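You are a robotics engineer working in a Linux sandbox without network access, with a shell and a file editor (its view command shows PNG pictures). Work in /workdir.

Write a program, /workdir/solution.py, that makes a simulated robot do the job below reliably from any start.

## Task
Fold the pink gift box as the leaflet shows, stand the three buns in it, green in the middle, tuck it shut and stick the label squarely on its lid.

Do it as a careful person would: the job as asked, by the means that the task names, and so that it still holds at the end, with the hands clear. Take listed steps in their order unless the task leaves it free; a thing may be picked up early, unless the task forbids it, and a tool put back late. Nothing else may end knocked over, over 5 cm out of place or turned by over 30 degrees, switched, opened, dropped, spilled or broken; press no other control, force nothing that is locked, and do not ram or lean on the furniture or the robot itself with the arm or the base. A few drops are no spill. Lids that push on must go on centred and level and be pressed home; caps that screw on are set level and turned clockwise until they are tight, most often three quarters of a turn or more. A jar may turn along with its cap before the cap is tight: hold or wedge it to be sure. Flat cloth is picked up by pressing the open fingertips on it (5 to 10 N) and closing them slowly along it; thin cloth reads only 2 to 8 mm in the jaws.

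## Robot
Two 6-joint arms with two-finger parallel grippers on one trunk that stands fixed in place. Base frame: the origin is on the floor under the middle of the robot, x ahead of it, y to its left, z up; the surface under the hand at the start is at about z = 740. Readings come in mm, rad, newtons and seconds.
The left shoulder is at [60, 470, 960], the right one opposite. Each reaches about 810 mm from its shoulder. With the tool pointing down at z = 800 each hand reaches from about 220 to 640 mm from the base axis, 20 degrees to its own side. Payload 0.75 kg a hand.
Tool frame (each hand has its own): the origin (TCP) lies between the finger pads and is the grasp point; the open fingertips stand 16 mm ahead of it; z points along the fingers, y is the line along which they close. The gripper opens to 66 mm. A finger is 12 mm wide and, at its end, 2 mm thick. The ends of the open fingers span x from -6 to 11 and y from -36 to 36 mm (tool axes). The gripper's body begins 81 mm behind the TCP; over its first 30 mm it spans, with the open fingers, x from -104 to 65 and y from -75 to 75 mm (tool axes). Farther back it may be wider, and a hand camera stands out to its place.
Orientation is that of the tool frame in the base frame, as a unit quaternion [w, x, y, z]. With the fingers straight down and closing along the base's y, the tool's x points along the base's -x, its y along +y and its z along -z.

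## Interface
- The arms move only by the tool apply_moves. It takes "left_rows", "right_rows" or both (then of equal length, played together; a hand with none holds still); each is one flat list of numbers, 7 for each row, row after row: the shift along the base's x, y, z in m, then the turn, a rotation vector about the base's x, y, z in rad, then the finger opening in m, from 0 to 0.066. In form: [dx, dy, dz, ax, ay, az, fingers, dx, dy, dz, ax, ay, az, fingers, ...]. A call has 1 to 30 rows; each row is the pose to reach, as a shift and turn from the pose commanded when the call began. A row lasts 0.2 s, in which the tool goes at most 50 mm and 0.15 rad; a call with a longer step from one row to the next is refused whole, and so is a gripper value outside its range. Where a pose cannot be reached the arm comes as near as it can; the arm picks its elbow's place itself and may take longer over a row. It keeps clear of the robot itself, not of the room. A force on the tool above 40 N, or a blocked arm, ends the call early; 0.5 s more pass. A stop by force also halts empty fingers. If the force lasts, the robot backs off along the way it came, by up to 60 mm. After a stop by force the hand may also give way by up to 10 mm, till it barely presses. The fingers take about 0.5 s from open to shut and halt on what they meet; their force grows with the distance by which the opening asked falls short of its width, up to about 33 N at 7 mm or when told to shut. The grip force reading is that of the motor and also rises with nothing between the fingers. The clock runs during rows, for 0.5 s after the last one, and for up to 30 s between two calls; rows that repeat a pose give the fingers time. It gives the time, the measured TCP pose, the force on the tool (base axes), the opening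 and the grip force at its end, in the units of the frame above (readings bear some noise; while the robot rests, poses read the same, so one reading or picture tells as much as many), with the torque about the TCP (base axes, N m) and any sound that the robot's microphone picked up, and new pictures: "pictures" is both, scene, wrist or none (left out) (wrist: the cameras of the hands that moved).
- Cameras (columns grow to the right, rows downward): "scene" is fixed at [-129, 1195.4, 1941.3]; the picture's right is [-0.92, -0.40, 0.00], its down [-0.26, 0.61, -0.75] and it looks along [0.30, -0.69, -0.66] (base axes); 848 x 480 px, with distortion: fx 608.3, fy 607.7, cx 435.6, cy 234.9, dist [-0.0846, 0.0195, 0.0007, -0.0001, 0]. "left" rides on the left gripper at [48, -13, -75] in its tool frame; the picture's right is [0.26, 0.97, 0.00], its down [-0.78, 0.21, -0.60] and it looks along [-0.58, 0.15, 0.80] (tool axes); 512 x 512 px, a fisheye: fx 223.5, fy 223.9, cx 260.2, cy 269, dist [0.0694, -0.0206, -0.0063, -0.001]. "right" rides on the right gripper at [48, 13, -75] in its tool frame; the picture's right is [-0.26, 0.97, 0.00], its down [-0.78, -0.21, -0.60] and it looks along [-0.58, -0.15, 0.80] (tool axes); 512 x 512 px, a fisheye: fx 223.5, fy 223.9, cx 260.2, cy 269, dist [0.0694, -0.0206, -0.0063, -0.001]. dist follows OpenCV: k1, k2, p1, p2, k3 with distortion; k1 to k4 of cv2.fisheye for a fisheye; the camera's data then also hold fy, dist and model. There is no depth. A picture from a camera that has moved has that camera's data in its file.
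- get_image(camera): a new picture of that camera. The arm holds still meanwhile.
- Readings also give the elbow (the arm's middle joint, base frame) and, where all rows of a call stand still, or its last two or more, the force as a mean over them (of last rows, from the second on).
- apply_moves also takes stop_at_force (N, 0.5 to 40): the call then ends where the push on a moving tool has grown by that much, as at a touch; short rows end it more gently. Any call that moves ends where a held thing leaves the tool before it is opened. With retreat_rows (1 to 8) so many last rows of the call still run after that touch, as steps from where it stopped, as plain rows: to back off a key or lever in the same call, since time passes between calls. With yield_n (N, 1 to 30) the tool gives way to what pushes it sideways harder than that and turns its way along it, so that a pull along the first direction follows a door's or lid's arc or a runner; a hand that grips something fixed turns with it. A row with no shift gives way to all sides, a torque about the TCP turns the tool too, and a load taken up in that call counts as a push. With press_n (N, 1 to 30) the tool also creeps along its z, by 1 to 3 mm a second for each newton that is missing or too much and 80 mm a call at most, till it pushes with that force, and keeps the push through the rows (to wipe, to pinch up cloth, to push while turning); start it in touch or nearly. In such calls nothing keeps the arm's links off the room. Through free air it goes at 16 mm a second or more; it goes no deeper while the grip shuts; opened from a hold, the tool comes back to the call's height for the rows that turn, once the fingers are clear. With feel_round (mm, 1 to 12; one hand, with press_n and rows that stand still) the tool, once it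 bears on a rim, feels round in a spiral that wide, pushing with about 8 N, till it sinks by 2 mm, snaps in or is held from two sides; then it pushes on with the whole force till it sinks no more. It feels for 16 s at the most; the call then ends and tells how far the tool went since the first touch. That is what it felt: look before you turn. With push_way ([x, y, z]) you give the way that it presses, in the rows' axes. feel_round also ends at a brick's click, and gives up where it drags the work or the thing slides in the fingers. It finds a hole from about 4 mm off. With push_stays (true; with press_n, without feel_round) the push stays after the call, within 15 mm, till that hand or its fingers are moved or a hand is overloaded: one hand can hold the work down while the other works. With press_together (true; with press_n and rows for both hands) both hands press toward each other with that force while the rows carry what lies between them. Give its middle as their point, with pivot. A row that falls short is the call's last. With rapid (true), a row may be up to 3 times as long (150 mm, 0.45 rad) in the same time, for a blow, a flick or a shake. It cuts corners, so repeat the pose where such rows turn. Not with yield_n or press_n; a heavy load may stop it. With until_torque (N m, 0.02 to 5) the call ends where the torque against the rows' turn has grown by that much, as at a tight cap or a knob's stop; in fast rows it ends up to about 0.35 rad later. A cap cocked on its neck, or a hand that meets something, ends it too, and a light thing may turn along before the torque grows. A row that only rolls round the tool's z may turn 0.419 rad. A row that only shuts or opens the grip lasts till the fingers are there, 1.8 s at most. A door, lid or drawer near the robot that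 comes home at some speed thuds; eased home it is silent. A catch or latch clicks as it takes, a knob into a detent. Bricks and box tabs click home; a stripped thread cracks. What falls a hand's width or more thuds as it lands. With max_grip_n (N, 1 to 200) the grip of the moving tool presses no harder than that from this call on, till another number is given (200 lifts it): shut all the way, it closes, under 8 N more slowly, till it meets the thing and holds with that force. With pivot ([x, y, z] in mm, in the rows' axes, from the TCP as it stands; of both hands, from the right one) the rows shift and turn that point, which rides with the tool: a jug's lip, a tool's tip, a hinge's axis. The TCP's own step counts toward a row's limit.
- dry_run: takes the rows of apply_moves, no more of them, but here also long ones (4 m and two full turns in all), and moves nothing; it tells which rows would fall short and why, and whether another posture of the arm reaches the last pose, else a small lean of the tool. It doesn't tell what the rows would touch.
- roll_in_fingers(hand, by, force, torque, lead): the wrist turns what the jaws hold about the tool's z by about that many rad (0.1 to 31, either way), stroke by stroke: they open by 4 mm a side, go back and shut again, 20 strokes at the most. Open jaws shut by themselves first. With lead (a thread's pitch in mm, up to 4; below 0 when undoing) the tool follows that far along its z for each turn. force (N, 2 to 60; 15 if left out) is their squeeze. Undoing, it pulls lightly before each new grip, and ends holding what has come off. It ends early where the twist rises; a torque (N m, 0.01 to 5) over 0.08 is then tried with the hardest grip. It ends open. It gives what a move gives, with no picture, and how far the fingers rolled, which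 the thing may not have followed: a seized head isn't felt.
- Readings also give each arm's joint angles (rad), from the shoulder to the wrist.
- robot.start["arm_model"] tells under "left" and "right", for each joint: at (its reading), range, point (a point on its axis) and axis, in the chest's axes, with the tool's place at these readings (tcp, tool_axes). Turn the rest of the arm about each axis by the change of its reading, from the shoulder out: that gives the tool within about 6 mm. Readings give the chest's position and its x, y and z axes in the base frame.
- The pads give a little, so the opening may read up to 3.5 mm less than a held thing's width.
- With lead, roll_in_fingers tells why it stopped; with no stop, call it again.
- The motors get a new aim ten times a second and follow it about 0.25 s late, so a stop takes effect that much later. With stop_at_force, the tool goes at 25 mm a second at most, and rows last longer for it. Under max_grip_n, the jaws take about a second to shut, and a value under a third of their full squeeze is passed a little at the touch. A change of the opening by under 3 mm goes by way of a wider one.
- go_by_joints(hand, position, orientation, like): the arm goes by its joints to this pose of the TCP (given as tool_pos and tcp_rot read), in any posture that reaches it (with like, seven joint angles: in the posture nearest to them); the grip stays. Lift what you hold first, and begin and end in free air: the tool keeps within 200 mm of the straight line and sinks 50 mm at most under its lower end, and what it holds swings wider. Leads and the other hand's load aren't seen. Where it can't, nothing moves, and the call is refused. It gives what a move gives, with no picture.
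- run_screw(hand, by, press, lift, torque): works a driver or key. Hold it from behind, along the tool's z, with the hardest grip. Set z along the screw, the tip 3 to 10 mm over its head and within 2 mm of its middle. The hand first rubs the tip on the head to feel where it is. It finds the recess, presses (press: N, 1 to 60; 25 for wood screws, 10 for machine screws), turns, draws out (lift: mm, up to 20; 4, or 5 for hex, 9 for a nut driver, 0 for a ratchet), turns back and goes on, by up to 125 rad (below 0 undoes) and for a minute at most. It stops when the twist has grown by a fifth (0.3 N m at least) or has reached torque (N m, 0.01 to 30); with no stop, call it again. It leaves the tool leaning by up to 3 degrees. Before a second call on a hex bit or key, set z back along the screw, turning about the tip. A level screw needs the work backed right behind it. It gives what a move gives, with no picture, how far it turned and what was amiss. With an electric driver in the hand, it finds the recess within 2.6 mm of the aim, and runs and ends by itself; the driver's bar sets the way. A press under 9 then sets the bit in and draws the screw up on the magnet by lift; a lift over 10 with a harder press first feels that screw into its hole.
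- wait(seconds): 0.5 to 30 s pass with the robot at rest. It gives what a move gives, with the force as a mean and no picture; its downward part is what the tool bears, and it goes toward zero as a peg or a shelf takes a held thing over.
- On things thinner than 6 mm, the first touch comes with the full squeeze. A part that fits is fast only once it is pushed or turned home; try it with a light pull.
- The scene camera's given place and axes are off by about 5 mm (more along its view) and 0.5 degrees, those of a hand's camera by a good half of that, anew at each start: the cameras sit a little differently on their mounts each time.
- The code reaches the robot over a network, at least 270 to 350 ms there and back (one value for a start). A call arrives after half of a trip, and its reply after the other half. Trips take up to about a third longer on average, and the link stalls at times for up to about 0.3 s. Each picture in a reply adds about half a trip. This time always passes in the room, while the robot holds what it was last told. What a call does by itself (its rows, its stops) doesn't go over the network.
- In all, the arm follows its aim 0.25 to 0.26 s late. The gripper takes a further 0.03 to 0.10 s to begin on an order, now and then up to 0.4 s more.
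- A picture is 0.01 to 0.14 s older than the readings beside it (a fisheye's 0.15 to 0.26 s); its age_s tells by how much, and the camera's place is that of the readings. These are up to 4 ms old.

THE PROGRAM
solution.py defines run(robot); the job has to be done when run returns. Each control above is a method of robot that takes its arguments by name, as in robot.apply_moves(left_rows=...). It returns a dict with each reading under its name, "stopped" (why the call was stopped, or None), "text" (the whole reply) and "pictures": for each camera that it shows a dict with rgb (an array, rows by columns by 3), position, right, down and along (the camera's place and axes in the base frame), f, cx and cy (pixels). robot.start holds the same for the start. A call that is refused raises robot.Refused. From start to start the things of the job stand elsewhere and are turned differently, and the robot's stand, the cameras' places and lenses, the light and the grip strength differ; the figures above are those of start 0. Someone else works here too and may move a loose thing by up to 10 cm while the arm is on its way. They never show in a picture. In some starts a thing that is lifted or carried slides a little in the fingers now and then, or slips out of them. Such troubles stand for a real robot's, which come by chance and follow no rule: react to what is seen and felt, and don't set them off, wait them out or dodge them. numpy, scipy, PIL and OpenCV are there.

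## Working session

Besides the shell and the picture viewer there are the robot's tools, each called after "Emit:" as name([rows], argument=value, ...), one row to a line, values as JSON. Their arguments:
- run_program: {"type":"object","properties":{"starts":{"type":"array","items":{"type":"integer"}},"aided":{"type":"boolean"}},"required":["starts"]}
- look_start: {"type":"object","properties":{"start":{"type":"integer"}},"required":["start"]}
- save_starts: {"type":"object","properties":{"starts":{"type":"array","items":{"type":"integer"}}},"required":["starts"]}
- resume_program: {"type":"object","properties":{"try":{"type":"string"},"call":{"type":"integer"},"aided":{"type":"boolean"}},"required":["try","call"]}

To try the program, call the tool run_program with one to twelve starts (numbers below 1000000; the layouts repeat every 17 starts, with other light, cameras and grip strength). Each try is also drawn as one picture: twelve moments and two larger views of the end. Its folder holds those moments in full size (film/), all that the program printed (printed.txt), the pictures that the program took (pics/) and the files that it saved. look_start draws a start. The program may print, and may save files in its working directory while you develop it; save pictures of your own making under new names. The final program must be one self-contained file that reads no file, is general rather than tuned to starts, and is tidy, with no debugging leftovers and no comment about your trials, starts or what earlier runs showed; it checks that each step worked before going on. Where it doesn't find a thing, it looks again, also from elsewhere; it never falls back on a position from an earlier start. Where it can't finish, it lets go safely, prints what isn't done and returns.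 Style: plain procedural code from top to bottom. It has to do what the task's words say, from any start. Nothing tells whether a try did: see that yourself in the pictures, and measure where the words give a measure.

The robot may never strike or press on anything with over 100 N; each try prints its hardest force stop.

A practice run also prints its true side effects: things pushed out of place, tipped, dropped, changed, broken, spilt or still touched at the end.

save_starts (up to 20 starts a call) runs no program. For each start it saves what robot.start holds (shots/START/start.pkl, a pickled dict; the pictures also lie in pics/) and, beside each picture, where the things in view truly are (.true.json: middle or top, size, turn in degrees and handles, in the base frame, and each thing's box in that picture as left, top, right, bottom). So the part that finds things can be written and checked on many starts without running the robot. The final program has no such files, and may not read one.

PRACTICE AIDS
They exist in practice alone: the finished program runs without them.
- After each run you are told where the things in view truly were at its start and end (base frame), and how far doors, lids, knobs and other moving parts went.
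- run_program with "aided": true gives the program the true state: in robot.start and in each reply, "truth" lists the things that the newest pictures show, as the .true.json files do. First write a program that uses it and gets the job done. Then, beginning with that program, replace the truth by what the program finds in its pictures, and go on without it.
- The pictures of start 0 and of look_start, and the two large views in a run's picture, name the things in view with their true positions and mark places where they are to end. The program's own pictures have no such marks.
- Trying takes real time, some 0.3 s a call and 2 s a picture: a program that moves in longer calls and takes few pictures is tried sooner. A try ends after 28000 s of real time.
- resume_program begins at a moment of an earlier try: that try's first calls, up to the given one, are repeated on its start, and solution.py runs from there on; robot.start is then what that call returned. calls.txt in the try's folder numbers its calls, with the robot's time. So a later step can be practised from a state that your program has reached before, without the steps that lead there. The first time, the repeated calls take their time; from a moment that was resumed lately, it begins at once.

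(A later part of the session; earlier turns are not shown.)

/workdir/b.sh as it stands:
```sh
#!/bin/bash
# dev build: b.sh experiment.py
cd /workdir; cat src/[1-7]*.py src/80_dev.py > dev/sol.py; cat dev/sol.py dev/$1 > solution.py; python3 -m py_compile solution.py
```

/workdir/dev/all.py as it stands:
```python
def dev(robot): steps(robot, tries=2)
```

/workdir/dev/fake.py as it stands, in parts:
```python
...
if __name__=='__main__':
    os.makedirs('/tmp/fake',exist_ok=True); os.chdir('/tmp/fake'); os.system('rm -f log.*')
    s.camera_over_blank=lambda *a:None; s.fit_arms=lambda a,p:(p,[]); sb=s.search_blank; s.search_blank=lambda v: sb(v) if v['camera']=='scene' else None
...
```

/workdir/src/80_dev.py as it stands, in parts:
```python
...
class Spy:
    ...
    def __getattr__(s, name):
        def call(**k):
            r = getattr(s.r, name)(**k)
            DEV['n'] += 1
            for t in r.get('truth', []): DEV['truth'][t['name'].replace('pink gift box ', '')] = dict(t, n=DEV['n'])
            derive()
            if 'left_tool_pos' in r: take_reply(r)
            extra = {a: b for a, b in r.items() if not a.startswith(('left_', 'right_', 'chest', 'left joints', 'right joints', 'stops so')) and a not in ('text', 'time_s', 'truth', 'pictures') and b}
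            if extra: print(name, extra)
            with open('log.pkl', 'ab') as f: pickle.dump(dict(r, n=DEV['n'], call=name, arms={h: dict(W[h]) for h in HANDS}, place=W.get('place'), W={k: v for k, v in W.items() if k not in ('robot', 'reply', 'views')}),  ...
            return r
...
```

```bash
cd /workdir && sed -i "s/a not in ('text', 'time_s', 'truth', 'pictures')/a not in ('text', 'time_s', 'truth', 'pictures', 'arm_model') and not DEV.get('fake')/" src/80_dev.py && sed -i "s#os.makedirs('/tmp/fake',exist_ok=True); os.chdir('/tmp/fake')#D='/tmp/fake/'+(sys.argv[1] if len(sys.argv)>1 else ''); os.makedirs(D,exist_ok=True); os.chdir(D)#" dev/fake.py && ./b.sh all.py && cat > f.sh <<'E'
#!/bin/bash
# fake runs on layouts; output /tmp/fake/N.txt
cd /workdir; echo "$@" | tr ' ' '\n' | OMP_NUM_THREADS=1 OPENBLAS_NUM_THREADS=1 xargs -P2 -I{} sh -c 'python3 dev/fake.py {} > /tmp/fake/{}.txt 2>&1'
for n in "$@"; do echo "$n: $(tail -1 /tmp/fake/$n.txt | cut -c1-30) $(grep -h 'TROUBLE\|Error\|Trouble\|side y\|tight' /tmp/fake/$n/log.txt | cut -c1-140 | tr '\n' ';') $(grep -h 'label [0-9]' /tmp/fake/$n/log.txt | cut -c1-15)"; done
E
chmod +x f.sh; ./f.sh $(seq 0 16)
```

```text
0: fake ok 255 calls 802 s [326.  [9] side y 45;[91] tight travel right (np.float64(-3.303053581000018), (-40, 0, 30)) -1.801317587366956 44.24604801674126;[132] tight travel left (np.float64(-0.548057136795677), (-40, 0, 30)) -1.801317587366956 47.33837026074809; [236] label 52 
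1: fake ok 257 calls 809 s [326.  [9] side y 45;[91] tight travel right (np.float64(-3.303053581000018), (-40, 0, 30)) -1.801317587366956 22.431922259400864;[132] tight travel left (np.float64(-0.548057136795677), (-40, 0, 30)) -1.801317587366956 47.33837026074809; [238] label 52 
2: fake ok 255 calls 804 s [326.  [9] side y 45;[91] tight travel right (np.float64(-3.303053581000018), (-40, 0, 30)) -1.801317587366956 44.24604801674126;[132] tight travel left (np.float64(-0.548057136795677), (-40, 0, 30)) -1.801317587366956 47.33837026074809; [236] label 52 
3: fake ok 255 calls 802 s [326.  [9] side y 45;[91] tight travel right (np.float64(-3.303053581000018), (-40, 0, 30)) -1.801317587366956 44.24604801674126;[132] tight travel left (np.float64(-0.548057136795677), (-40, 0, 30)) -1.801317587366956 47.33837026074809; [236] label 52 
4: fake ok 268 calls 835 s [326.  [9] side y 45;[102] tight travel right (np.float64(-3.303053581000018), (-40, 0, 30)) -1.801317587366956 43.502843860569214;[143] tight travel left (np.float64(-0.548057136795677), (-40, 0, 30)) -1.801317587366956 47.33837026074809; [249] label 52 
5: fake ok 254 calls 800 s [326.  [9] side y 45;[87] tight travel right (np.float64(-3.303053581000018), (-40, 0, 30)) -1.801317587366956 44.24604801674126;[128] tight travel left (np.float64(-0.548057136795677), (-40, 0, 30)) -1.801317587366956 47.33837026074809; [235] label 46 
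6: fake ok 251 calls 793 s [326.  [9] side y 45;[87] tight travel right (np.float64(-3.303053581000018), (-40, 0, 30)) -1.801317587366956 33.79303362965811;[128] tight travel left (np.float64(-0.548057136795677), (-40, 0, 30)) -1.801317587366956 47.33837026074809; [232] label 52 
7: fake ok 268 calls 831 s [326.  [9] side y 45;[102] tight travel right (np.float64(-3.303053581000018), (-40, 0, 30)) -1.801317587366956 44.24604801674126;[143] tight travel left (np.float64(-0.548057136795677), (-40, 0, 30)) -1.801317587366956 47.33837026074809; [249] label 22 
8: fake ok 269 calls 840 s [326.  [9] side y 45;[102] tight travel right (np.float64(-3.303053581000018), (-40, 0, 30)) -1.801317587366956 44.24604801674126;[143] tight travel left (np.float64(-0.548057136795677), (-40, 0, 30)) -1.801317587366956 47.33837026074809; [250] label 52 
9: fake ok 251 calls 791 s [326.  [9] side y 45;[87] tight travel right (np.float64(-3.303053581000018), (-40, 0, 30)) -1.801317587366956 44.24604801674126;[128] tight travel left (np.float64(-0.548057136795677), (-40, 0, 30)) -1.801317587366956 47.33837026074809; [232] label 52 
10: fake ok 257 calls 811 s [326.  [9] side y 45;[91] tight travel right (np.float64(-3.303053581000018), (-40, 0, 30)) -1.801317587366956 44.24604801674126;[132] tight travel left (np.float64(-0.548057136795677), (-40, 0, 30)) -1.801317587366956 47.33837026074809; [238] label 52 
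11: fake ok 111 calls 328 s [368.  [9] side y 95;[98] TROUBLE right the right hand cannot work at [ 354. -107.  782.];[111] posture_for:313 < travel:348 < pry:1116 < fold_side:1438 < <lambda>:1967 < steps:2078 < dev:2084 < run:2008 Trouble('the right hand ca; 
12: fake ok 253 calls 803 s [326.  [9] side y 45;[87] tight travel right (np.float64(-3.303053581000018), (-40, 0, 30)) -1.801317587366956 35.09555951007633;[128] tight travel left (np.float64(-0.548057136795677), (-40, 0, 30)) -1.801317587366956 47.33837026074809; [234] label 52 
13: fake ok 255 calls 801 s [326.  [9] side y 45;[91] tight travel right (np.float64(-3.303053581000018), (-40, 0, 30)) -1.801317587366956 44.24604801674126;[132] tight travel left (np.float64(-0.548057136795677), (-40, 0, 30)) -1.801317587366956 47.33837026074809; [236] label 52 
14: fake ok 242 calls 781 s [326.  [9] side y 45;[76] tight travel right (np.float64(-3.303053581000018), (-40, 0, 30)) -1.801317587366956 40.26021094498503;[117] tight travel left (np.float64(-0.548057136795677), (-40, 0, 30)) -1.801317587366956 47.33837026074809; [223] label 52 
15: fake ok 255 calls 804 s [326.  [9] side y 45;[91] tight travel right (np.float64(-3.303053581000018), (-40, 0, 30)) -1.801317587366956 44.24604801674126;[132] tight travel left (np.float64(-0.548057136795677), (-40, 0, 30)) -1.801317587366956 47.33837026074809; [236] label 34 
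16: fake ok 265 calls 831 s [326.  [9] side y 80;[99] tight travel right (np.float64(-3.7181599185160366), (-40, 0, 30)) -1.8013175873669844 44.246048016741355;[140] tight travel left (np.float64(-0.548057136795677), (-40, 0, 30)) -1.801317587366956 47.33837026074809; [246] label 46 
```

Emit:
run_program(starts=[2,0,1,3,4,5], aided=true)

```text
start 2: the program ran to its end; ended at 374 s after 142 calls; force stops 0; side effects: none; picture: runs/051_start2/film.png
truly, at the start (base frame, mm): pink gift box middle [359.0, -28.0, 741.0], turned -58.0 degrees; purple cased bun middle [282.0, 341.0, 759.0], turned -115.0 degrees; green cased bun middle [399.0, 339.0, 759.0], turned -72.0 degrees; purple cased bun middle [620.0, 261.0, 759.0], turned -20.0 degrees; order label middle [520.0, -346.0, 815.0], turned -87.0 degrees; pink gift box left back ear middle [361.0, 118.0, 741.0], turned to 0.0 degrees (shut 90.0, open 0.0); pink gift box left lid wing middle [434.0, 153.0, 741.0], turned to 0.0 degrees (shut 90.0, open 0.0); pink gift box left inner wall middle [254.0, 138.0, 741.0], turned to -0.0 degrees (shut 90.0, open 0.0); pink gift box left wall top middle [271.0, 112.0, 741.0], turned to -0.0 degrees (shut 90.0, open 0.0); pink gift box left outer wall middle [288.0, 84.0, 741.0], turned to -0.0 degrees (shut 90.0, open 0.0); pink gift box front wall middle [291.0, -70.0, 741.0], turned to 0.0 degrees (shut 90.0, open 0.0); pink gift box left front ear middle [227.0, 34.0, 741.0], turned to -0.0 degrees (shut 90.0, open 0.0); pink gift box right front ear middle [357.0, -174.0, 741.0], turned to -0.0 degrees (shut 90.0, open 0.0); pink gift box back wall middle [427.0, 15.0, 741.0], turned to -0.0 degrees (shut 90.0, open 0.0); pink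 gift box right outer wall middle [429.0, -140.0, 741.0], turned to -0.0 degrees (shut 90.0, open 0.0); pink gift box lid middle [494.0, 57.0, 741.0], turned to -0.0 degrees (shut 90.0, open 0.0)
truly, at the end (base frame, mm): pink gift box middle [366.0, 44.0, 741.0], turned -89.0 degrees; purple cased bun middle [282.0, 341.0, 759.0], turned -115.0 degrees; green cased bun middle [403.0, 388.0, 759.0], turned -62.0 degrees; purple cased bun middle [581.0, 390.0, 759.0], turned -21.0 degrees; order label middle [520.0, -346.0, 815.0], turned -87.0 degrees; pink gift box left inner wall middle [361.0, 240.0, 743.0], turned to 0.1 degrees (shut 90.0, open 0.0); pink gift box left lid wing middle [445.0, 159.0, 845.0], turned to 1.5 degrees (shut 90.0, open 0.0); pink gift box left wall top middle [362.0, 209.0, 742.0], turned to 1.1 degrees (shut 90.0, open 0.0); pink gift box left back ear middle [419.0, 167.0, 769.0], turned to 9.0 degrees (shut 90.0, open 0.0); pink gift box left front ear middle [306.0, 165.0, 769.0], turned to -1.1 degrees (shut 90.0, open 0.0); pink gift box left outer wall middle [363.0, 176.0, 742.0], turned to 0.5 degrees (shut 90.0, open 0.0); pink gift box lid middle [448.0, 46.0, 845.0], turned to -0.0 degrees (shut 90.0, open 0.0); pink gift box tuck flap middle [470.0, 46.0, 917.0], turned to -0.0 degrees (shut 90.0, open 0.0); pink gift box front wall middle [309.0, 43.0, 770.0], turned to 79.3 degrees (shut 90.0, open 0.0); pink gift box back wall middle [425.0, 45.0, 769.0], turned to 73.3 degrees (shut 90.0, open 0.0); pink gift box right inner wall middle [370.0, -152.0, 742.0], turned to -0.0 degrees (shut 90.0, open 0.0)
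truly, parts that move: pink gift box left back ear turns from 90 (shut) to 0 (open) degrees: 0 at the start, -5.3 to 60.4 on the way, 9 at the end; pink gift box left lid wing turns from 90 (shut) to 0 (open) degrees: 0 at the start, 0 to 1.5 on the way, 1.5 at the end; pink gift box left inner wall turns from 90 (shut) to 0 (open) degrees: -0 at the start, -0 to 0.1 on the way, 0.1 at the end; pink gift box left wall top turns from 90 (shut) to 0 (open) degrees: -0 at the start, -0 to 1.3 on the way, 1.1 at the end; pink gift box left outer wall turns from 90 (shut) to 0 (open) degrees: -0 at the start, -0 to 0.9 on the way, 0.5 at the end; pink gift box front wall turns from 90 (shut) to 0 (open) degrees: 0 at the start, 0 to 135.3 on the way, 79.3 at the end; pink gift box left front ear turns from 90 (shut) to 0 (open) degrees: -0 at the start, -1.2 to -0 on the way, -1.1 at the end; pink gift box right front ear turns from 90 (shut) to 0 (open) degrees: -0 at the start, -1.2 to -0 on the way, -1.1 at the end
demand:996 < fold_back_wall:1302 < steps:2078 < dev:2084 < run:2008 Trouble('the back wall stands at 72 degrees')

start 0: the program ran to its end; ended at 374 s after 141 calls; force stops 0; side effects: none; picture: runs/051_start0/film.png
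truly, at the start (base frame, mm): pink gift box middle [342.0, -40.0, 741.0], turned -113.0 degrees; purple cased bun middle [303.0, 330.0, 759.0], turned -105.0 degrees; green cased bun middle [411.0, 261.0, 759.0], turned -5.0 degrees; purple cased bun middle [585.0, 212.0, 759.0], turned 42.0 degrees; order label middle [467.0, -349.0, 815.0], turned -113.0 degrees; pink gift box left inner wall middle [420.0, 140.0, 741.0], turned to -0.0 degrees (shut 90.0, open 0.0); pink gift box left wall top middle [407.0, 112.0, 741.0], turned to -0.0 degrees (shut 90.0, open 0.0); pink gift box left front ear middle [318.0, 104.0, 741.0], turned to -0.0 degrees (shut 90.0, open 0.0); pink gift box left outer wall middle [394.0, 82.0, 741.0], turned to -0.0 degrees (shut 90.0, open 0.0); pink gift box right front ear middle [221.0, -121.0, 741.0], turned to -0.0 degrees (shut 90.0, open 0.0); pink gift box left back ear middle [463.0, 41.0, 741.0], turned to 0.0 degrees (shut 90.0, open 0.0); pink gift box front wall middle [268.0, -8.0, 741.0], turned to 0.0 degrees (shut 90.0, open 0.0); pink gift box right outer wall middle [289.0, -161.0, 741.0], turned to -0.0 degrees (shut 90.0, open 0.0); pink gift box right wall top middle [276.0, -191.0, 741.0], turned to -0.0 degrees (shut 90.0, open 0.0); pink gift box right back ear middle [366.0, -183.0, 741.0], turned to 0.0 degrees (shut 90.0, open 0.0); pink gift box right inner wall middle [264.0, -220.0, 741.0], turned to -0.0 degrees (shut 90.0, open 0.0)
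truly, at the end (base frame, mm): pink gift box middle [362.0, 45.0, 741.0], turned -88.0 degrees; purple cased bun middle [303.0, 330.0, 759.0], turned -105.0 degrees; green cased bun middle [405.0, 391.0, 759.0], turned 15.0 degrees; purple cased bun middle [584.0, 392.0, 759.0], turned 36.0 degrees; order label middle [467.0, -349.0, 815.0], turned -113.0 degrees; pink gift box left inner wall middle [355.0, 241.0, 743.0], turned to 0.1 degrees (shut 90.0, open 0.0); pink gift box left lid wing middle [442.0, 160.0, 845.0], turned to 1.5 degrees (shut 90.0, open 0.0); pink gift box left wall top middle [356.0, 209.0, 742.0], turned to 0.6 degrees (shut 90.0, open 0.0); pink gift box left back ear middle [414.0, 169.0, 769.0], turned to 8.9 degrees (shut 90.0, open 0.0); pink gift box left front ear middle [301.0, 165.0, 769.0], turned to -1.2 degrees (shut 90.0, open 0.0); pink gift box left outer wall middle [357.0, 177.0, 742.0], turned to 0.4 degrees (shut 90.0, open 0.0); pink gift box lid middle [446.0, 47.0, 844.0], turned to -0.1 degrees (shut 90.0, open 0.0); pink gift box tuck flap middle [469.0, 48.0, 916.0], turned to -0.0 degrees (shut 90.0, open 0.0); pink gift box back wall middle [422.0, 47.0, 769.0], turned to 72.3 degrees (shut 90.0, open 0.0); pink gift box front wall middle [305.0, 43.0, 770.0], turned to 79.7 degrees (shut 90.0, open 0.0); label feeder middle [511.0, -368.0, 777.0], turned -113.0 degrees
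truly, parts that move: pink gift box left inner wall turns from 90 (shut) to 0 (open) degrees: -0 at the start, -0 to 0.1 on the way, 0.1 at the end; pink gift box left wall top turns from 90 (shut) to 0 (open) degrees: -0 at the start, -0 to 0.6 on the way, 0.6 at the end; pink gift box left front ear turns from 90 (shut) to 0 (open) degrees: -0 at the start, -1.8 to -0 on the way, -1.2 at the end; pink gift box left outer wall turns from 90 (shut) to 0 (open) degrees: -0 at the start, -0.1 to 0.9 on the way, 0.4 at the end; pink gift box right front ear turns from 90 (shut) to 0 (open) degrees: -0 at the start, -1.8 to 0.1 on the way, -1.3 at the end; pink gift box left back ear turns from 90 (shut) to 0 (open) degrees: 0 at the start, -5.4 to 61.4 on the way, 8.9 at the end; pink gift box front wall turns from 90 (shut) to 0 (open) degrees: 0 at the start, 0 to 135.9 on the way, 79.7 at the end; pink gift box right outer wall turns from 90 (shut) to 0 (open) degrees: -0 at the start, -0.6 to 1 on the way, 0 at the end
demand:996 < fold_back_wall:1302 < steps:2078 < dev:2084 < run:2008 Trouble('the back wall stands at 71 degrees')

start 1: the program ran to its end; ended at 677 s after 234 calls; force stops 1, the hardest at 40 N; side effects: gift box left back ear is still touched; gift box right side is still touched; gift box right inner is still touched; picture: runs/051_start1/film.png
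truly, at the start (base frame, mm): pink gift box middle [357.0, -48.0, 741.0], turned -89.0 degrees; purple cased bun middle [260.0, 358.0, 759.0], turned -86.0 degrees; green cased bun middle [447.0, 227.0, 759.0], turned -66.0 degrees; purple cased bun middle [426.0, 346.0, 759.0], turned 41.0 degrees; order label middle [495.0, -322.0, 815.0], turned -100.0 degrees; pink gift box front wall middle [277.0, -50.0, 741.0], turned to 0.0 degrees (shut 90.0, open 0.0); pink gift box left inner wall middle [352.0, 148.0, 741.0], turned to -0.0 degrees (shut 90.0, open 0.0); pink gift box right outer wall middle [360.0, -181.0, 741.0], turned to -0.0 degrees (shut 90.0, open 0.0); pink gift box back wall middle [438.0, -46.0, 741.0], turned to -0.0 degrees (shut 90.0, open 0.0); pink gift box right front ear middle [281.0, -173.0, 741.0], turned to -0.0 degrees (shut 90.0, open 0.0); pink gift box left wall top middle [353.0, 116.0, 741.0], turned to -0.0 degrees (shut 90.0, open 0.0); pink gift box right back ear middle [439.0, -169.0, 741.0], turned to 0.0 degrees (shut 90.0, open 0.0); pink gift box right wall top middle [361.0, -213.0, 741.0], turned to -0.0 degrees (shut 90.0, open 0.0); pink gift box left outer wall middle [354.0, 84.0, 741.0], turned to -0.0 degrees (shut 90.0, open 0.0); pink gift box right inner wall middle [362.0, -245.0, 741.0], turned to -0.0 degrees (shut 90.0, open 0.0); pink gift box left front ear middle [275.0, 72.0, 741.0], turned to -0.0 degrees (shut 90.0, open 0.0)
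truly, at the end (base frame, mm): pink gift box middle [360.0, 21.0, 742.0], turned -84.0 degrees; purple cased bun middle [260.0, 358.0, 759.0], turned -86.0 degrees; green cased bun middle [355.0, 326.0, 759.0], turned -58.0 degrees; purple cased bun middle [424.0, 387.0, 759.0], turned 42.0 degrees; order label middle [495.0, -322.0, 815.0], turned -100.0 degrees; pink gift box right inner wall middle [368.0, -54.0, 793.0], turned to 95.7 degrees (shut 90.0, open 0.0); pink gift box right wall top middle [370.0, -80.0, 803.0], turned to 20.1 degrees (shut 90.0, open 0.0); pink gift box left back ear middle [397.0, 148.0, 769.0], turned to 2.9 degrees (shut 90.0, open 0.0); pink gift box right outer wall middle [371.0, -81.0, 771.0], turned to 90.4 degrees (shut 90.0, open 0.0); pink gift box right front ear middle [334.0, -67.0, 769.0], turned to 131.0 degrees (shut 90.0, open 0.0); pink gift box left lid wing middle [400.0, 139.0, 850.0], turned to 1.1 degrees (shut 90.0, open 0.0); pink gift box right back ear middle [399.0, -75.0, 769.0], turned to 90.0 degrees (shut 90.0, open 0.0); pink gift box left outer wall middle [346.0, 153.0, 742.0], turned to 0.5 degrees (shut 90.0, open 0.0); pink gift box right lid wing middle [424.0, -86.0, 850.0], turned to 1.0 degrees (shut 90.0, open 0.0); pink gift box left wall top middle [342.0, 185.0, 742.0], turned to 0.8 degrees (shut 90.0, open 0.0); pink gift box front wall middle [308.0, 16.0, 770.0], turned to 88.8 degrees (shut 90.0, open 0.0)
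truly, parts that move: pink gift box front wall turns from 90 (shut) to 0 (open) degrees: 0 at the start, 0 to 136.1 on the way, 88.8 at the end; pink gift box left inner wall turns from 90 (shut) to 0 (open) degrees: -0 at the start, -0 to 0.1 on the way, 0 at the end; pink gift box right outer wall turns from 90 (shut) to 0 (open) degrees: -0 at the start, -0.9 to 96.4 on the way, 90.4 at the end; pink gift box back wall turns from 90 (shut) to 0 (open) degrees: -0 at the start, -0 to 129.3 on the way, 89.5 at the end; pink gift box right front ear turns from 90 (shut) to 0 (open) degrees: -0 at the start, -2 to 142.2 on the way, 131 at the end; pink gift box left wall top turns from 90 (shut) to 0 (open) degrees: -0 at the start, -0 to 1.3 on the way, 0.8 at the end; pink gift box right back ear turns from 90 (shut) to 0 (open) degrees: 0 at the start, 0 to 131.6 on the way, 90 at the end; pink gift box right wall top turns from 90 (shut) to 0 (open) degrees: -0 at the start, -0.4 to 72.3 on the way, 20.1 at the end
play:253 < move:293 < roll_side:1387 < lock_side:1480 < fold_side:1452 < <lambda>:1967 < steps:2078 < dev:2084 < run:2008 Trouble('the arm stopped: stopped in row 21 (right hand): the force on the tool passed its limit at 40 N (the readings are from after the stop); the commanded pose is now the measured one')

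start 3: the program ran to its end; ended at 642 s after 227 calls; force stops 0; side effects: none; picture: runs/051_start3/film.png
truly, at the start (base frame, mm): pink gift box middle [334.0, 21.0, 741.0], turned -113.0 degrees; purple cased bun middle [291.0, 332.0, 759.0], turned -121.0 degrees; green cased bun middle [414.0, 332.0, 759.0], turned -20.0 degrees; purple cased bun middle [573.0, 296.0, 759.0], turned 41.0 degrees; order label middle [417.0, -360.0, 815.0], turned -84.0 degrees; pink gift box back wall middle [408.0, -11.0, 741.0], turned to -0.0 degrees (shut 90.0, open 0.0); pink gift box right back ear middle [359.0, -123.0, 741.0], turned to 0.0 degrees (shut 90.0, open 0.0); pink gift box right outer wall middle [282.0, -101.0, 741.0], turned to -0.0 degrees (shut 90.0, open 0.0); pink gift box right wall top middle [270.0, -131.0, 741.0], turned to -0.0 degrees (shut 90.0, open 0.0); pink gift box front wall middle [260.0, 52.0, 741.0], turned to 0.0 degrees (shut 90.0, open 0.0); pink gift box lid middle [481.0, -41.0, 741.0], turned to -0.0 degrees (shut 90.0, open 0.0); pink gift box right front ear middle [214.0, -61.0, 741.0], turned to -0.0 degrees (shut 90.0, open 0.0); pink gift box left inner wall middle [411.0, 202.0, 741.0], turned to -0.0 degrees (shut 90.0, open 0.0); pink gift box right lid wing middle [437.0, -146.0, 741.0], turned to 0.0 degrees (shut 90.0, open 0.0); pink gift box left front ear middle [309.0, 165.0, 741.0], turned to -0.0 degrees (shut 90.0, open 0.0); pink gift box right inner wall middle [257.0, -160.0, 741.0], turned to -0.0 degrees (shut 90.0, open 0.0)
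truly, at the end (base frame, mm): pink gift box middle [349.0, 45.0, 741.0], turned -81.0 degrees; purple cased bun middle [291.0, 332.0, 759.0], turned -121.0 degrees; green cased bun middle [419.0, 391.0, 759.0], turned -12.0 degrees; purple cased bun middle [557.0, 391.0, 759.0], turned 56.0 degrees; order label middle [417.0, -360.0, 815.0], turned -84.0 degrees; pink gift box left lid wing middle [412.0, 170.0, 845.0], turned to 1.5 degrees (shut 90.0, open 0.0); pink gift box lid middle [430.0, 58.0, 845.0], turned to -0.1 degrees (shut 90.0, open 0.0); pink gift box front wall middle [294.0, 36.0, 770.0], turned to 79.7 degrees (shut 90.0, open 0.0); pink gift box left front ear middle [274.0, 157.0, 769.0], turned to -0.9 degrees (shut 90.0, open 0.0); pink gift box back wall middle [408.0, 55.0, 769.0], turned to 73.6 degrees (shut 90.0, open 0.0); pink gift box left back ear middle [385.0, 175.0, 769.0], turned to 9.2 degrees (shut 90.0, open 0.0); pink gift box tuck flap middle [452.0, 62.0, 917.0], turned to -0.0 degrees (shut 90.0, open 0.0); pink gift box left outer wall middle [328.0, 176.0, 742.0], turned to 0.3 degrees (shut 90.0, open 0.0); pink gift box left wall top middle [323.0, 208.0, 742.0], turned to 0.6 degrees (shut 90.0, open 0.0); pink gift box left inner wall middle [318.0, 239.0, 742.0], turned to -0.0 degrees (shut 90.0, open 0.0); pink gift box right front ear middle [332.0, -61.0, 773.0], turned to 84.5 degrees (shut 90.0, open 0.0)
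truly, parts that move: pink gift box back wall turns from 90 (shut) to 0 (open) degrees: -0 at the start, -0 to 128.7 on the way, 73.6 at the end; pink gift box right back ear turns from 90 (shut) to 0 (open) degrees: 0 at the start, 0 to 130.5 on the way, 76.2 at the end; pink gift box right outer wall turns from 90 (shut) to 0 (open) degrees: -0 at the start, -0.5 to 94 on the way, 48.2 at the end; pink gift box right wall top turns from 90 (shut) to 0 (open) degrees: -0 at the start, -0 to 59.3 on the way, 33.1 at the end; pink gift box front wall turns from 90 (shut) to 0 (open) degrees: 0 at the start, 0 to 135.3 on the way, 79.7 at the end; pink gift box lid turns from 90 (shut) to 0 (open) degrees: -0 at the start, -0.2 to 0.2 on the way, -0.1 at the end; pink gift box right front ear turns from 90 (shut) to 0 (open) degrees: -0 at the start, -1.3 to 144.5 on the way, 84.5 at the end; pink gift box left inner wall turns from 90 (shut) to 0 (open) degrees: -0 at the start, -0 to -0 on the way, -0 at the end
arrive:987 < hold_down:1091 < fold_side:1435 < <lambda>:1967 < steps:2078 < dev:2084 < run:2008 Trouble('the box has moved')

start 4: the program ran to its end; ended at 599 s after 210 calls; force stops 0; side effects: none; picture: runs/051_start4/film.png
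truly, at the start (base frame, mm): pink gift box middle [341.0, 26.0, 741.0], turned -123.0 degrees; purple cased bun middle [258.0, 278.0, 759.0], turned -66.0 degrees; green cased bun middle [381.0, 345.0, 759.0], turned -43.0 degrees; purple cased bun middle [499.0, 321.0, 759.0], turned 49.0 degrees; order label middle [452.0, -350.0, 815.0], turned -93.0 degrees; pink gift box left inner wall middle [449.0, 190.0, 741.0], turned to -0.0 degrees (shut 90.0, open 0.0); pink gift box left front ear middle [342.0, 172.0, 741.0], turned to -0.0 degrees (shut 90.0, open 0.0); pink gift box left wall top middle [431.0, 164.0, 741.0], turned to -0.0 degrees (shut 90.0, open 0.0); pink gift box right outer wall middle [268.0, -85.0, 741.0], turned to -0.0 degrees (shut 90.0, open 0.0); pink gift box left outer wall middle [413.0, 137.0, 741.0], turned to -0.0 degrees (shut 90.0, open 0.0); pink gift box right wall top middle [250.0, -112.0, 741.0], turned to -0.0 degrees (shut 90.0, open 0.0); pink gift box right front ear middle [207.0, -33.0, 741.0], turned to -0.0 degrees (shut 90.0, open 0.0); pink gift box right back ear middle [339.0, -120.0, 741.0], turned to 0.0 degrees (shut 90.0, open 0.0); pink gift box right inner wall middle [233.0, -138.0, 741.0], turned to 0.0 degrees (shut 90.0, open 0.0); pink gift box front wall middle [274.0, 70.0, 741.0], turned to 0.0 degrees (shut 90.0, open 0.0); pink gift box back wall middle [408.0, -18.0, 741.0], turned to -0.0 degrees (shut 90.0, open 0.0)
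truly, at the end (base frame, mm): pink gift box middle [358.0, 45.0, 741.0], turned -80.0 degrees; purple cased bun middle [278.0, 329.0, 759.0], turned -46.0 degrees; green cased bun middle [381.0, 345.0, 759.0], turned -43.0 degrees; purple cased bun middle [498.0, 389.0, 759.0], turned 58.0 degrees; order label middle [452.0, -350.0, 815.0], turned -93.0 degrees; pink gift box left lid wing middle [420.0, 170.0, 845.0], turned to 1.4 degrees (shut 90.0, open 0.0); pink gift box lid middle [439.0, 59.0, 845.0], turned to 0.3 degrees (shut 90.0, open 0.0); pink gift box front wall middle [302.0, 35.0, 770.0], turned to 79.9 degrees (shut 90.0, open 0.0); pink gift box left front ear middle [281.0, 156.0, 769.0], turned to -1.0 degrees (shut 90.0, open 0.0); pink gift box back wall middle [417.0, 55.0, 769.0], turned to 72.9 degrees (shut 90.0, open 0.0); pink gift box left back ear middle [392.0, 174.0, 769.0], turned to 10.0 degrees (shut 90.0, open 0.0); pink gift box tuck flap middle [461.0, 62.0, 917.0], turned to -0.0 degrees (shut 90.0, open 0.0); pink gift box left outer wall middle [335.0, 175.0, 742.0], turned to 0.3 degrees (shut 90.0, open 0.0); pink gift box left wall top middle [330.0, 207.0, 742.0], turned to 0.9 degrees (shut 90.0, open 0.0); pink gift box right inner wall middle [377.0, -70.0, 803.0], turned to 70.9 degrees (shut 90.0, open 0.0); pink gift box left inner wall middle [324.0, 238.0, 743.0], turned to -0.0 degrees (shut 90.0, open 0.0)
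truly, parts that move: pink gift box left inner wall turns from 90 (shut) to 0 (open) degrees: -0 at the start, -0 to -0 on the way, -0 at the end; pink gift box left front ear turns from 90 (shut) to 0 (open) degrees: -0 at the start, -1.6 to -0 on the way, -1 at the end; pink gift box left wall top turns from 90 (shut) to 0 (open) degrees: -0 at the start, -0 to 1.4 on the way, 0.9 at the end; pink gift box right outer wall turns from 90 (shut) to 0 (open) degrees: -0 at the start, -0.2 to 95.2 on the way, 49 at the end; pink gift box left outer wall turns from 90 (shut) to 0 (open) degrees: -0 at the start, -0.1 to 0.9 on the way, 0.3 at the end; pink gift box right wall top turns from 90 (shut) to 0 (open) degrees: -0 at the start, -0 to 70.1 on the way, 36.6 at the end; pink gift box right front ear turns from 90 (shut) to 0 (open) degrees: -0 at the start, -1.6 to 141.3 on the way, 83 at the end; pink gift box right back ear turns from 90 (shut) to 0 (open) degrees: 0 at the start, 0 to 132.1 on the way, 77.3 at the end
arrive:987 < hold_down:1091 < fold_side:1435 < <lambda>:1967 < steps:2078 < dev:2084 < run:2008 Trouble('the box has moved')

start 5: the program ran to its end; ended at 383 s after 148 calls; force stops 0; side effects: none; picture: runs/051_start5/film.png
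truly, at the start (base frame, mm): pink gift box middle [374.0, 48.0, 741.0], turned -112.0 degrees; purple cased bun middle [246.0, 246.0, 759.0], turned -75.0 degrees; green cased bun middle [367.0, 338.0, 759.0], turned -13.0 degrees; purple cased bun middle [580.0, 270.0, 759.0], turned 32.0 degrees; order label middle [368.0, -387.0, 815.0], turned -87.0 degrees; pink gift box right outer wall middle [325.0, -76.0, 741.0], turned to -0.0 degrees (shut 90.0, open 0.0); pink gift box right wall top middle [314.0, -106.0, 741.0], turned to -0.0 degrees (shut 90.0, open 0.0); pink gift box right back ear middle [403.0, -95.0, 741.0], turned to 0.0 degrees (shut 90.0, open 0.0); pink gift box right front ear middle [256.0, -37.0, 741.0], turned to -0.0 degrees (shut 90.0, open 0.0); pink gift box right inner wall middle [302.0, -135.0, 741.0], turned to -0.0 degrees (shut 90.0, open 0.0); pink gift box left inner wall middle [446.0, 230.0, 741.0], turned to -0.0 degrees (shut 90.0, open 0.0); pink gift box back wall middle [449.0, 18.0, 741.0], turned to -0.0 degrees (shut 90.0, open 0.0); pink gift box front wall middle [299.0, 77.0, 741.0], turned to 0.0 degrees (shut 90.0, open 0.0); pink gift box left wall top middle [435.0, 201.0, 741.0], turned to -0.0 degrees (shut 90.0, open 0.0); pink gift box right lid wing middle [481.0, -116.0, 741.0], turned to 0.0 degrees (shut 90.0, open 0.0); pink gift box left front ear middle [345.0, 191.0, 741.0], turned to -0.0 degrees (shut 90.0, open 0.0)
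truly, at the end (base frame, mm): pink gift box middle [361.0, 41.0, 741.0], turned -89.0 degrees; purple cased bun middle [267.0, 328.0, 759.0], turned 170.0 degrees; green cased bun middle [367.0, 338.0, 759.0], turned -13.0 degrees; order label middle [368.0, -387.0, 815.0], turned -87.0 degrees; pink gift box left inner wall middle [357.0, 237.0, 743.0], turned to 0.0 degrees (shut 90.0, open 0.0); pink gift box left lid wing middle [441.0, 155.0, 845.0], turned to 1.5 degrees (shut 90.0, open 0.0); pink gift box left wall top middle [358.0, 205.0, 742.0], turned to 1.1 degrees (shut 90.0, open 0.0); pink gift box left back ear middle [414.0, 164.0, 769.0], turned to 9.2 degrees (shut 90.0, open 0.0); pink gift box left front ear middle [301.0, 162.0, 769.0], turned to -1.3 degrees (shut 90.0, open 0.0); pink gift box left outer wall middle [358.0, 173.0, 742.0], turned to 0.5 degrees (shut 90.0, open 0.0); pink gift box lid middle [444.0, 42.0, 845.0], turned to -0.2 degrees (shut 90.0, open 0.0); label feeder middle [416.0, -384.0, 777.0], turned -87.0 degrees; pink gift box tuck flap middle [466.0, 43.0, 917.0], turned to -0.0 degrees (shut 90.0, open 0.0); pink gift box back wall middle [421.0, 42.0, 769.0], turned to 73.3 degrees (shut 90.0, open 0.0); pink gift box front wall middle [304.0, 39.0, 770.0], turned to 79.3 degrees (shut 90.0, open 0.0); pink gift box right inner wall middle [366.0, -156.0, 742.0], turned to -0.0 degrees (shut 90.0, open 0.0)
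truly, parts that move: pink gift box right outer wall turns from 90 (shut) to 0 (open) degrees: -0 at the start, -0.2 to 1.1 on the way, -0.2 at the end; pink gift box right wall top turns from 90 (shut) to 0 (open) degrees: -0 at the start, -0 to 1.8 on the way, 1.1 at the end; pink gift box right back ear turns from 90 (shut) to 0 (open) degrees: 0 at the start, 0 to 1.4 on the way, 0.7 at the end; pink gift box right front ear turns from 90 (shut) to 0 (open) degrees: -0 at the start, -1.4 to -0 on the way, -1.3 at the end; pink gift box right inner wall turns from 90 (shut) to 0 (open) degrees: -0 at the start, -0 to -0 on the way, -0 at the end; pink gift box left inner wall turns from 90 (shut) to 0 (open) degrees: -0 at the start, -0 to -0 on the way, 0 at the end; pink gift box back wall turns from 90 (shut) to 0 (open) degrees: -0 at the start, -0.2 to 128.5 on the way, 73.3 at the end; pink gift box front wall turns from 90 (shut) to 0 (open) degrees: 0 at the start, 0 to 135.5 on the way, 79.3 at the end
demand:996 < fold_back_wall:1302 < steps:2078 < dev:2084 < run:2008 Trouble('the back wall stands at 72 degrees')
```

```bash
cd /workdir && grep '^\[' runs/051_start1/log.txt | cut -c1-190
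```

```text
[8] calibration 14 [353.5 -45.5   1.7] [0.8 1.7 1.3 0.7 1.8 1.6 0.5 1.5 1.2 1.8 1.6 2.2 1.4 1. ] [ 12.7  12.3   4.1 -65.4   9.7  21.1  -0.8  -0.9   0.8   3.  -10.3  -3.2  -2.8   1.6  -1.1   
[10] label (array([ 492.9, -318.3,  815.4]), -10.375)
[10] side y 45
[10] toff [-3.5  2.5  0.3]
[10] MARK survey call 10 t 41.7 real 31
[12] buns [('purple', array([254.9, 360.6, 740. ])), ('purple', array([421.9, 349.5, 740. ])), ('green', array([442.9, 229.7, 740. ]))]
[18] bun at [421.9 349.5 740. ] [array([-0.9, -0.9,  0. ])]
[20] gripped l miss 2.2 -2.8 -1.2 F -1.7 1.3 3.2 g 54.8 | 357 -48 741 h1 t0 
[24] down l miss -0.9 -0.4 -0.5 F -3.7 1.7 4.3 g 54.8 | 357 -48 741 h1 t0 
[28] buns [('purple', array([419.4, 391. , 740. ])), ('purple', array([254.8, 361.8, 740. ])), ('green', array([442.3, 230.8, 740. ]))]
[33] bun at [442.3 230.8 740. ] [array([ 1.1, -1.5,  0. ])]
[35] gripped l miss -0.9 -0.9 0.8 F -1.3 1.9 1.6 g 53.2 | 357 -48 741 h1 t0 
[42] down l miss -0.9 -0.8 1.9 F -1.5 2.2 2.5 g 53.2 | 357 -48 741 h1 t0 
[46] buns [('purple', array([419.8, 390.5, 740. ])), ('purple', array([255.3, 361.5, 740. ])), ('green', array([350.2, 328.9, 740. ]))]
[46] MARK clear call 46 t 107.2 real 74
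[52] see l 1 q0.85 [377  32   0] err [-0.1  0.7  0.1] s0.8 
[61] pried l miss 4.0 1.1 -2.8 F -5.2 6.4 17.5 g 48.2 | 382 29 741 h-1 t0 FW=14
[63] see l 1 q0.82 [379  30   0] err [ 0.9 -1.  -0.2] s0.7 FW=15/14~2
[65] raised l miss 1.7 -0.1 0.6 F -7.5 2.2 1.4 g 21.0 | 392 25 741 h-6 t0 FW=76
[67] pinched l miss 3.3 -1.8 1.0 F 6.0 -6.2 -5.0 g 3.6 | 389 26 741 h-5 t0 FW=82
[71] over l miss 1.3 -1.7 3.6 F -2.8 2.8 11.5 g 2.4 | 367 40 741 h3 t0 FW=135
[76] see l 1 q0.92 [361  43   3] err [-1.1  0.5 -0.2] s0.9 FW=82/80~1
[76] MARK front call 76 t 183.7 real 157
[84] pried l miss 0.0 0.1 -0.3 F -6.2 7.3 21.2 g 44.6 | 366 40 742 h3 t0 FW=80 LBE=36 RFE=-1
[86] see l 1 q0.75 [362  43   3] err [-1.1  0.5 -0.3] s1.5 LBE=12/13~3
[90] up l miss -3.5 -4.8 0.9 F 3.9 -4.5 -4.1 g 2.2 | 364 41 742 h4 t0 BW=96 LBE=-5 LFE=-1 RBE=1 RWT=1
[92] see l 1 q0.79 [360  47   4] err [-0.5  3.3 -0.4] s2.3 BW=42/42~1 LBE=8/8~2
[94] see l 2 q0.83 [360  44   4] err [-0.8  0.3 -0.3] s0.7 BW=41/42~1 LBE=7/8~1
[97] deep l miss -2.6 -1.1 -1.8 F 1.7 0.3 1.2 g 2.2 | 364 41 742 h4 t0 BW=52 LBE=6 LLW=1
[100] over l miss 2.8 -0.1 0.9 F 1.1 2.0 10.4 g 2.2 | 359 42 741 h2 t0 BW=127 LBE=1 LWT=1 RLW=1
[106] see l 1 q0.69 [365  46   4] err [1.6 0.4 1. ] s1.5 BW=73/72~1
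[108] see l 2 q0.87 [362  47   3] err [-1.3  1.4  0. ] s0.6 BW=72/72~1
[108] TROUBLE back the back wall stands at 71 degrees
[116] see l 1 q0.89 [362  47   3] err [-1.6  1.9  0.1] s0.8 
[118] see l 2 q0.87 [362  47   3] err [-1.6  1.6  0.1] s0.6 
[124] deep l miss -0.1 0.2 1.1 F -2.2 0.5 2.3 g 2.2 | 367 44 742 h3 t0 BW=72 LBE=4
[127] over l miss 2.3 -1.7 3.1 F 0.9 1.9 11.8 g 2.4 | 364 43 742 h1 t0 BW=128 LBE=1
[133] see l 1 q0.89 [365  44   1] err [-0.6  1.  -0.4] s0.8 BW=74/74~1
[135] see l 2 q0.88 [365  44   1] err [-0.9  1.  -0.4] s0.6 BW=73/74~1
[135] MARK back call 135 t 361.1 real 344
[140] see r 1 q0.86 [364  42   1] err [-1.2 -0.5  0.1] s0.7 
[145] pried r miss -1.9 -2.1 -0.2 F -8.9 7.8 21.0 g 53.4 | 369 41 741 h1 t0 BW=73 LBE=8 RIW=45
[147] see r 1 q0.79 [364  45   1] err [-1.   1.1 -0.1] s1.8 RIW=16/18~4
[149] ear r miss 0.4 0.7 0.8 F 0.6 0.4 1.1 g 0.0 | 369 42 741 h1 t0 BW=63 RBE=132 RWT=-0
[152] see r 1 q0.70 [365  44   1] err [-0.9 -0.9 -0.1] s1.0 BW=62/63~1 RBE=78/77~2
[154] see r 2 q0.78 [364  44   2] err [-1.5 -0.1  0.1] s0.6 BW=62/63~1 RBE=76/77~2
[156] ear r miss -5.8 -4.1 0.4 F -2.6 2.7 2.3 g 0.0 | 369 42 741 h1 t0 FW=71 RBE=77 RFE=141 RIW=18
[159] see r 1 q0.79 [364  45   1] err [-1.3  0.8 -0.1] s1.2 FW=71/71~1 RFE=84/84~3
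[161] see r 2 q0.80 [364  45   1] err [-1.   0.9 -0.2] s0.5 FW=72/71~1 RFE=84/84~2
[161] MARK right_ears call 161 t 446.9 real 434
[164] lifted r miss 0.7 -2.9 4.4 F -3.0 3.4 2.9 g 29.8 | 369 42 741 h1 t0 RBE=104 RFE=109 RIW=49 ROW=96 RWT=25
[166] see r 1 q0.75 [364  45   1] err [-1.5  0.3  0. ] s0.9 ROW=51/52~1 RIW=20/26~3
[168] nudged r miss -2.8 0.1 0.5 F 0.6 0.3 -2.8 g 0.0 | 369 42 741 h1 t0 FW=80 RFE=84 RIW=26 RWT=11
[173] deep l miss -1.0 -2.0 -0.2 F -4.1 1.0 2.1 g 2.2 | 368 42 742 h1 t0 
[176] see r 1 q0.78 [361  47   1] err [-0.5  0.3  0. ] s0.8 BW=89/90~1 RIW=19/26~2
[176] MARK right_lifted call 176 t 498.2 real 493
[178] deep r miss -6.4 0.3 -1.8 F 1.3 -1.9 -0.4 g 26.0 | 365 44 742 h1 t0 BW=89 LBE=6 RBE=89 RFE=89 RIW=93 ROW=89 RWT=72
[179] pinched r miss -1.9 -0.5 -0.4 F 1.8 -5.8 -3.5 g 8.4 | 368 44 742 h2 t0 LBE=5 RIW=112 RWT=68
[180] slipped r miss -6.1 3.5 -6.1 F -0.5 -1.5 -3.7 g 9.6 | 366 40 742 h2 t0 LBE=3 RIW=113 RWT=67
[182] see r 1 q0.51 [361  44   2] err [-0.3  1.5  1. ] s0.9 RBE=77/86~3 ROW=39/52~4 RIW=34/65~4
[184] see r 1 q0.67 [362  46   2] err [0.9 2.7 0.8] s0.9 ROW=51/nan~1 RIW=22/65~4
[186] see r 2 q0.68 [362  46   2] err [0.8 2.9 0.7] s0.9 ROW=51/nan~1 RIW=22/65~4
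[188] deep r miss -5.0 2.3 -3.0 F 0.0 -0.9 -0.9 g 25.8 | 365 42 742 h1 t0 LBE=4 RIW=106 RWT=60
[189] pinched r miss -1.1 -0.6 -0.5 F 0.9 -2.6 -3.7 g 8.4 | 368 43 742 h1 t0 RIW=118 ROW=90 RWT=62
[190] slipped r miss -5.8 4.1 -8.2 F -1.0 0.2 -4.0 g 9.2 | 366 39 743 h2 t1 LBE=2 RIW=116 RWT=64
[192] see r 1 q0.39 [367  43   2] err [5.3 1.7 0.3] s0.7 RBE=77/86~3 ROW=26/52~4 RIW=54/69~4
[194] see r 1 q0.63 [363  33   2] err [ 1.7 -8.7  1.1] s1.6 ROW=64/nan~2 RIW=29/69~6
[196] see r 2 q0.62 [362  46   2] err [1.  4.1 0.8] s0.9 ROW=50/nan~1 RIW=25/69~4
[198] deep r miss -5.2 3.0 -3.3 F -0.5 0.4 -0.6 g 26.8 | 364 41 742 h1 t0 LBE=4 RIW=108 RWT=59
[199] pinched r miss -0.9 -0.6 -0.5 F 2.4 -4.5 -3.4 g 8.4 | 367 42 742 h2 t0 RIW=118 RWT=61
[200] slipped r miss -6.2 3.5 -6.1 F -0.8 0.3 0.9 g 10.4 | 365 38 742 h2 t0 LBE=1 RIW=115 RWT=63
[202] see r 1 q0.43 [367  43   2] err [6.1 1.5 0.5] s0.8 RBE=77/86~3 ROW=28/52~6 RIW=55/70~5
[204] see r 1 q0.61 [362  33   2] err [ 1.9 -8.7  0.9] s1.4 ROW=64/nan~2 RIW=25/70~5
[206] see r 2 q0.62 [362  46   2] err [1.4 4.4 0.7] s1.0 ROW=50/nan~1 RIW=25/70~4
[206] TROUBLE right the right tab has not clicked home
[214] see l 1 q0.56 [352  44   8] err [1.1 1.8 0.3] s0.9 BW=89/74~2
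[216] see l 1 q0.51 [352  43   8] err [1.8 0.9 0.1] s1.6 BW=90/74~1
[218] see l 1 q0.65 [350  41   8] err [-0.1 -1.6 -0.2] s1.3 BW=89/74~2 RIW=26/70~3
[220] see a 1 q0.42 [350  43   8] err [-0.1  0.3 -0.2] s1.2 BW=89/74~2 RIW=26/70~2
[223] see r 1 q0.63 [350  42   8] err [-0.7 -0.4  0.2] s1.1 BW=89/74~3 RIW=26/70~3
[223] MARK right_ears call 223 t 640.6 real 673
[225] nudged r miss -1.8 -1.0 -3.2 F -1.4 0.2 -2.7 g 0.0 | 354 40 741 h7 t0 BW=74 LBE=8 RFE=84 RIW=70
[228] see a 1 q0.43 [348  45   7] err [-3.8  2.3 -1. ] s2.1 BW=89/74~1 RIW=26/70~2
[229] deep l miss 1.4 -2.9 1.4 F -3.2 2.2 3.9 g 2.4 | 350 13 742 h6 t0 BW=82 LBE=0
[232] see r 1 q0.75 [350  18   7] err [-0.9  0.9  0.7] s0.8 BW=89/89~1 LBE=7/2~2 RIW=26/70~2
[232] MARK right_lifted call 232 t 668.5 real 695
[234] apply_moves {'stopped': 'stopped in row 21 (right hand): the force on the tool passed its limit at 40 N (the readings are from after the stop); the commanded pose is now the measured o
[234] play:253 < move:293 < roll_side:1387 < lock_side:1480 < fold_side:1452 < <lambda>:1967 < steps:2078 < dev:2084 < run:2008 Trouble('the arm stopped: stopped in row 21 (right hand): the 
[234] real 707
```

```bash
cd /workdir && ls runs | tr '\n' ' '; echo; grep -n "def on_wall" -A52 src_old/40_fold.py | grep -v '^\d*-$' | cut -c1-170; grep -h "over\|deep\|pinched\|slipped\|tab\|click\|nudg" runs/03[5-9]*/log.txt | cut -c1-150 | head -50
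```

```text
002_start13 003_start1 003_start12 003_start13 003_start9 004_start12 004_start9 005_start9 006_start9 007_start9 008_start9 009_start9 010_start9 011_start9 012_start9 013_start9 014_start9 015_start9 016_start9 017_start9 018_start9 019_start9 020_start9 021_start9 022_start9 023_start9 024_start9 025_start2 025_start3 025_start9 026_start2 027_start2 028_start2 029_start2 030_start2 031_start2 032_start2 033_start2 034_start2 035_start2 036_start2 037_start2 038_start2 039_start2 040_start2 041_start2 042_start2 043_start2 044_start2 045_start2 046_start2 047_start2 048_start2 049_start2 050_start2 051_start0 051_start1 051_start2 051_start3 051_start4 051_start5 
76:def on_wall(hand, wall, angle, point, R, gap, most, depth):
77-    """A pinch on a long wall. Beyond the angle `most` the hand turns no further: it opens and presses."""
78-    shift, P = panel_frame(wall, {wall: angle})
79-    push = -UP * np.interp(angle, (110, 140), (0, 3.5))
80-    if angle > most + 6:
81-        gap = 3 + depth * np.tan(np.radians(angle - most))
82-    axes = panel_frame(wall, {wall: min(angle, most + 6 - min(max(angle - most - 6, 0) / 3, 6))})[1] @ R
83-    return with_folds(hand, {wall: angle}, at(hand, shift + P @ point, axes, gap, push, -np.sign(R[2, 1]) * (angle > most)))  # DEV
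84-    return at(hand, shift + P @ point, axes, gap, push, -np.sign(R[2, 1]) * (angle > most))
85-
86-
87-def front_pinch(angle, gap=0, back=0):
88-    R = rz(-24) @ grip_axes(180, 90, 90)
89-    return on_wall("left", "front wall", angle, vec(-91, 42, 1.2) - back * R[:, 2], R, gap, 132, 22)
90-
91-
92-def back_pinch(angle, gap=0, back=0):
93-    R = rz(-37) @ grip_axes(90, 90, 180)
94-    return on_wall("left", "back wall", angle, vec(100 + 0.7 * back, 91 + 0.75 * back, 1.2), R, gap, 124, 36)
95-
96-
97-def swing(pinch, start, end, **options):
98-    move("left", *[pinch(a) for a in np.linspace(start, end, int(abs(end - start) / 4) + 2)[1:]], **options)
99-
100-
101-def rest(seconds):
102-    take_reply(W["robot"].wait(seconds=seconds))
103-
104-
105-def raise_front_wall():
106-    hold_down("right", 17, 56, grip_axes(100, 33, 270), gap=46)
107-    locate("left")
108-    pry("left", (-51, 80), 180, 59, 90, 42)
109-    W["folds"]["front wall"] = 20
110-    locate("left")
111-
112-    angle = W["folds"]["front wall"]
113-    R = ry(-5) @ grip_axes(90, 24, 90)
114-    overlap = (58.5 * sin(angle) - 4) / -R[2, 2]
115-
116-    def behind(angle, up=0, out=0, force=0, gap=62):
117-        shift, P = panel_frame("front wall", {"front wall": angle})
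118-        point = shift + P @ vec(-110, 50, 0) + overlap * R[:, 2] + vec(-out, 0, up)
119-        return with_folds("left", {"front wall": angle}, at("left", point, R, gap, (force, 0, 0), finger=-1))
120-
121-    travel({"left": [behind(angle, 45, 7), front_pinch(90, 20)]})
122-    move("left", behind(angle, 0, 7), behind(angle), behind(angle, force=1.2), behind(angle, force=2.4), speed=60)
123-    where("left", "touch")  # DEV
124-    move("left", *[behind(a, (a - angle) / 35, 0, 2.4, min(overlap * cos(a) / sin(a) + 20, 62))
125-                   for a in np.linspace(angle, 88, 12)], speed=60)
126-    where("left", "raised")  # DEV
127-    move("left", behind(88, 2, force=2.4, gap=0), speed=15, hold=2)
128-    where("left", "shut")  # DEV
[126] apply_moves {'heard': 'click'}
[165] pinched l miss 4.4 -5.1 8.0 F 1.9 -4.4 1.6 g 16.8 | 369 -47 741 h0 t0 LFE=89 LIW=76 LOW=89 LWT=89
[169] tab l miss -0.6 0.2 0.1 F -0.4 -0.7 14.6 g 0.0 | 369 -47 741 h0 t0 LBE=82 LIW=58 LOW=32 LWT=68
[169] deep l miss -4.4 -0.7 -1.5 F 0.5 -5.2 -0.6 g 26.0 | 369 -47 741 h0 t0 BW=89 FW=84 LBE=89 LFE=89 LIW=74 LOW=89 LWT=90 RFE=89 RIW=90 ROW=90 RWT=89
[170] pinched l miss -2.5 -1.0 -0.2 F 1.6 -4.4 0.5 g 9.7 | 370 -47 741 h-1 t0 LIW=109 LWT=71
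[174] tab l miss 0.4 -0.3 3.5 F -1.9 -0.0 18.4 g 0.0 | 370 -47 741 h-1 t0 
[172] slipped l miss -6.0 4.6 -8.7 F 0.6 -3.8 3.0 g 12.0 | 368 -44 741 h-1 t0 LIW=104 LWT=76
[177] apply_moves {'heard': 'click'}
[177] tab l miss 0.1 -0.4 1.5 F -0.0 0.3 15.1 g 0.0 | 368 -44 741 h-1 t0 LIW=90 LWT=89grep: warning: stray \ before d
```

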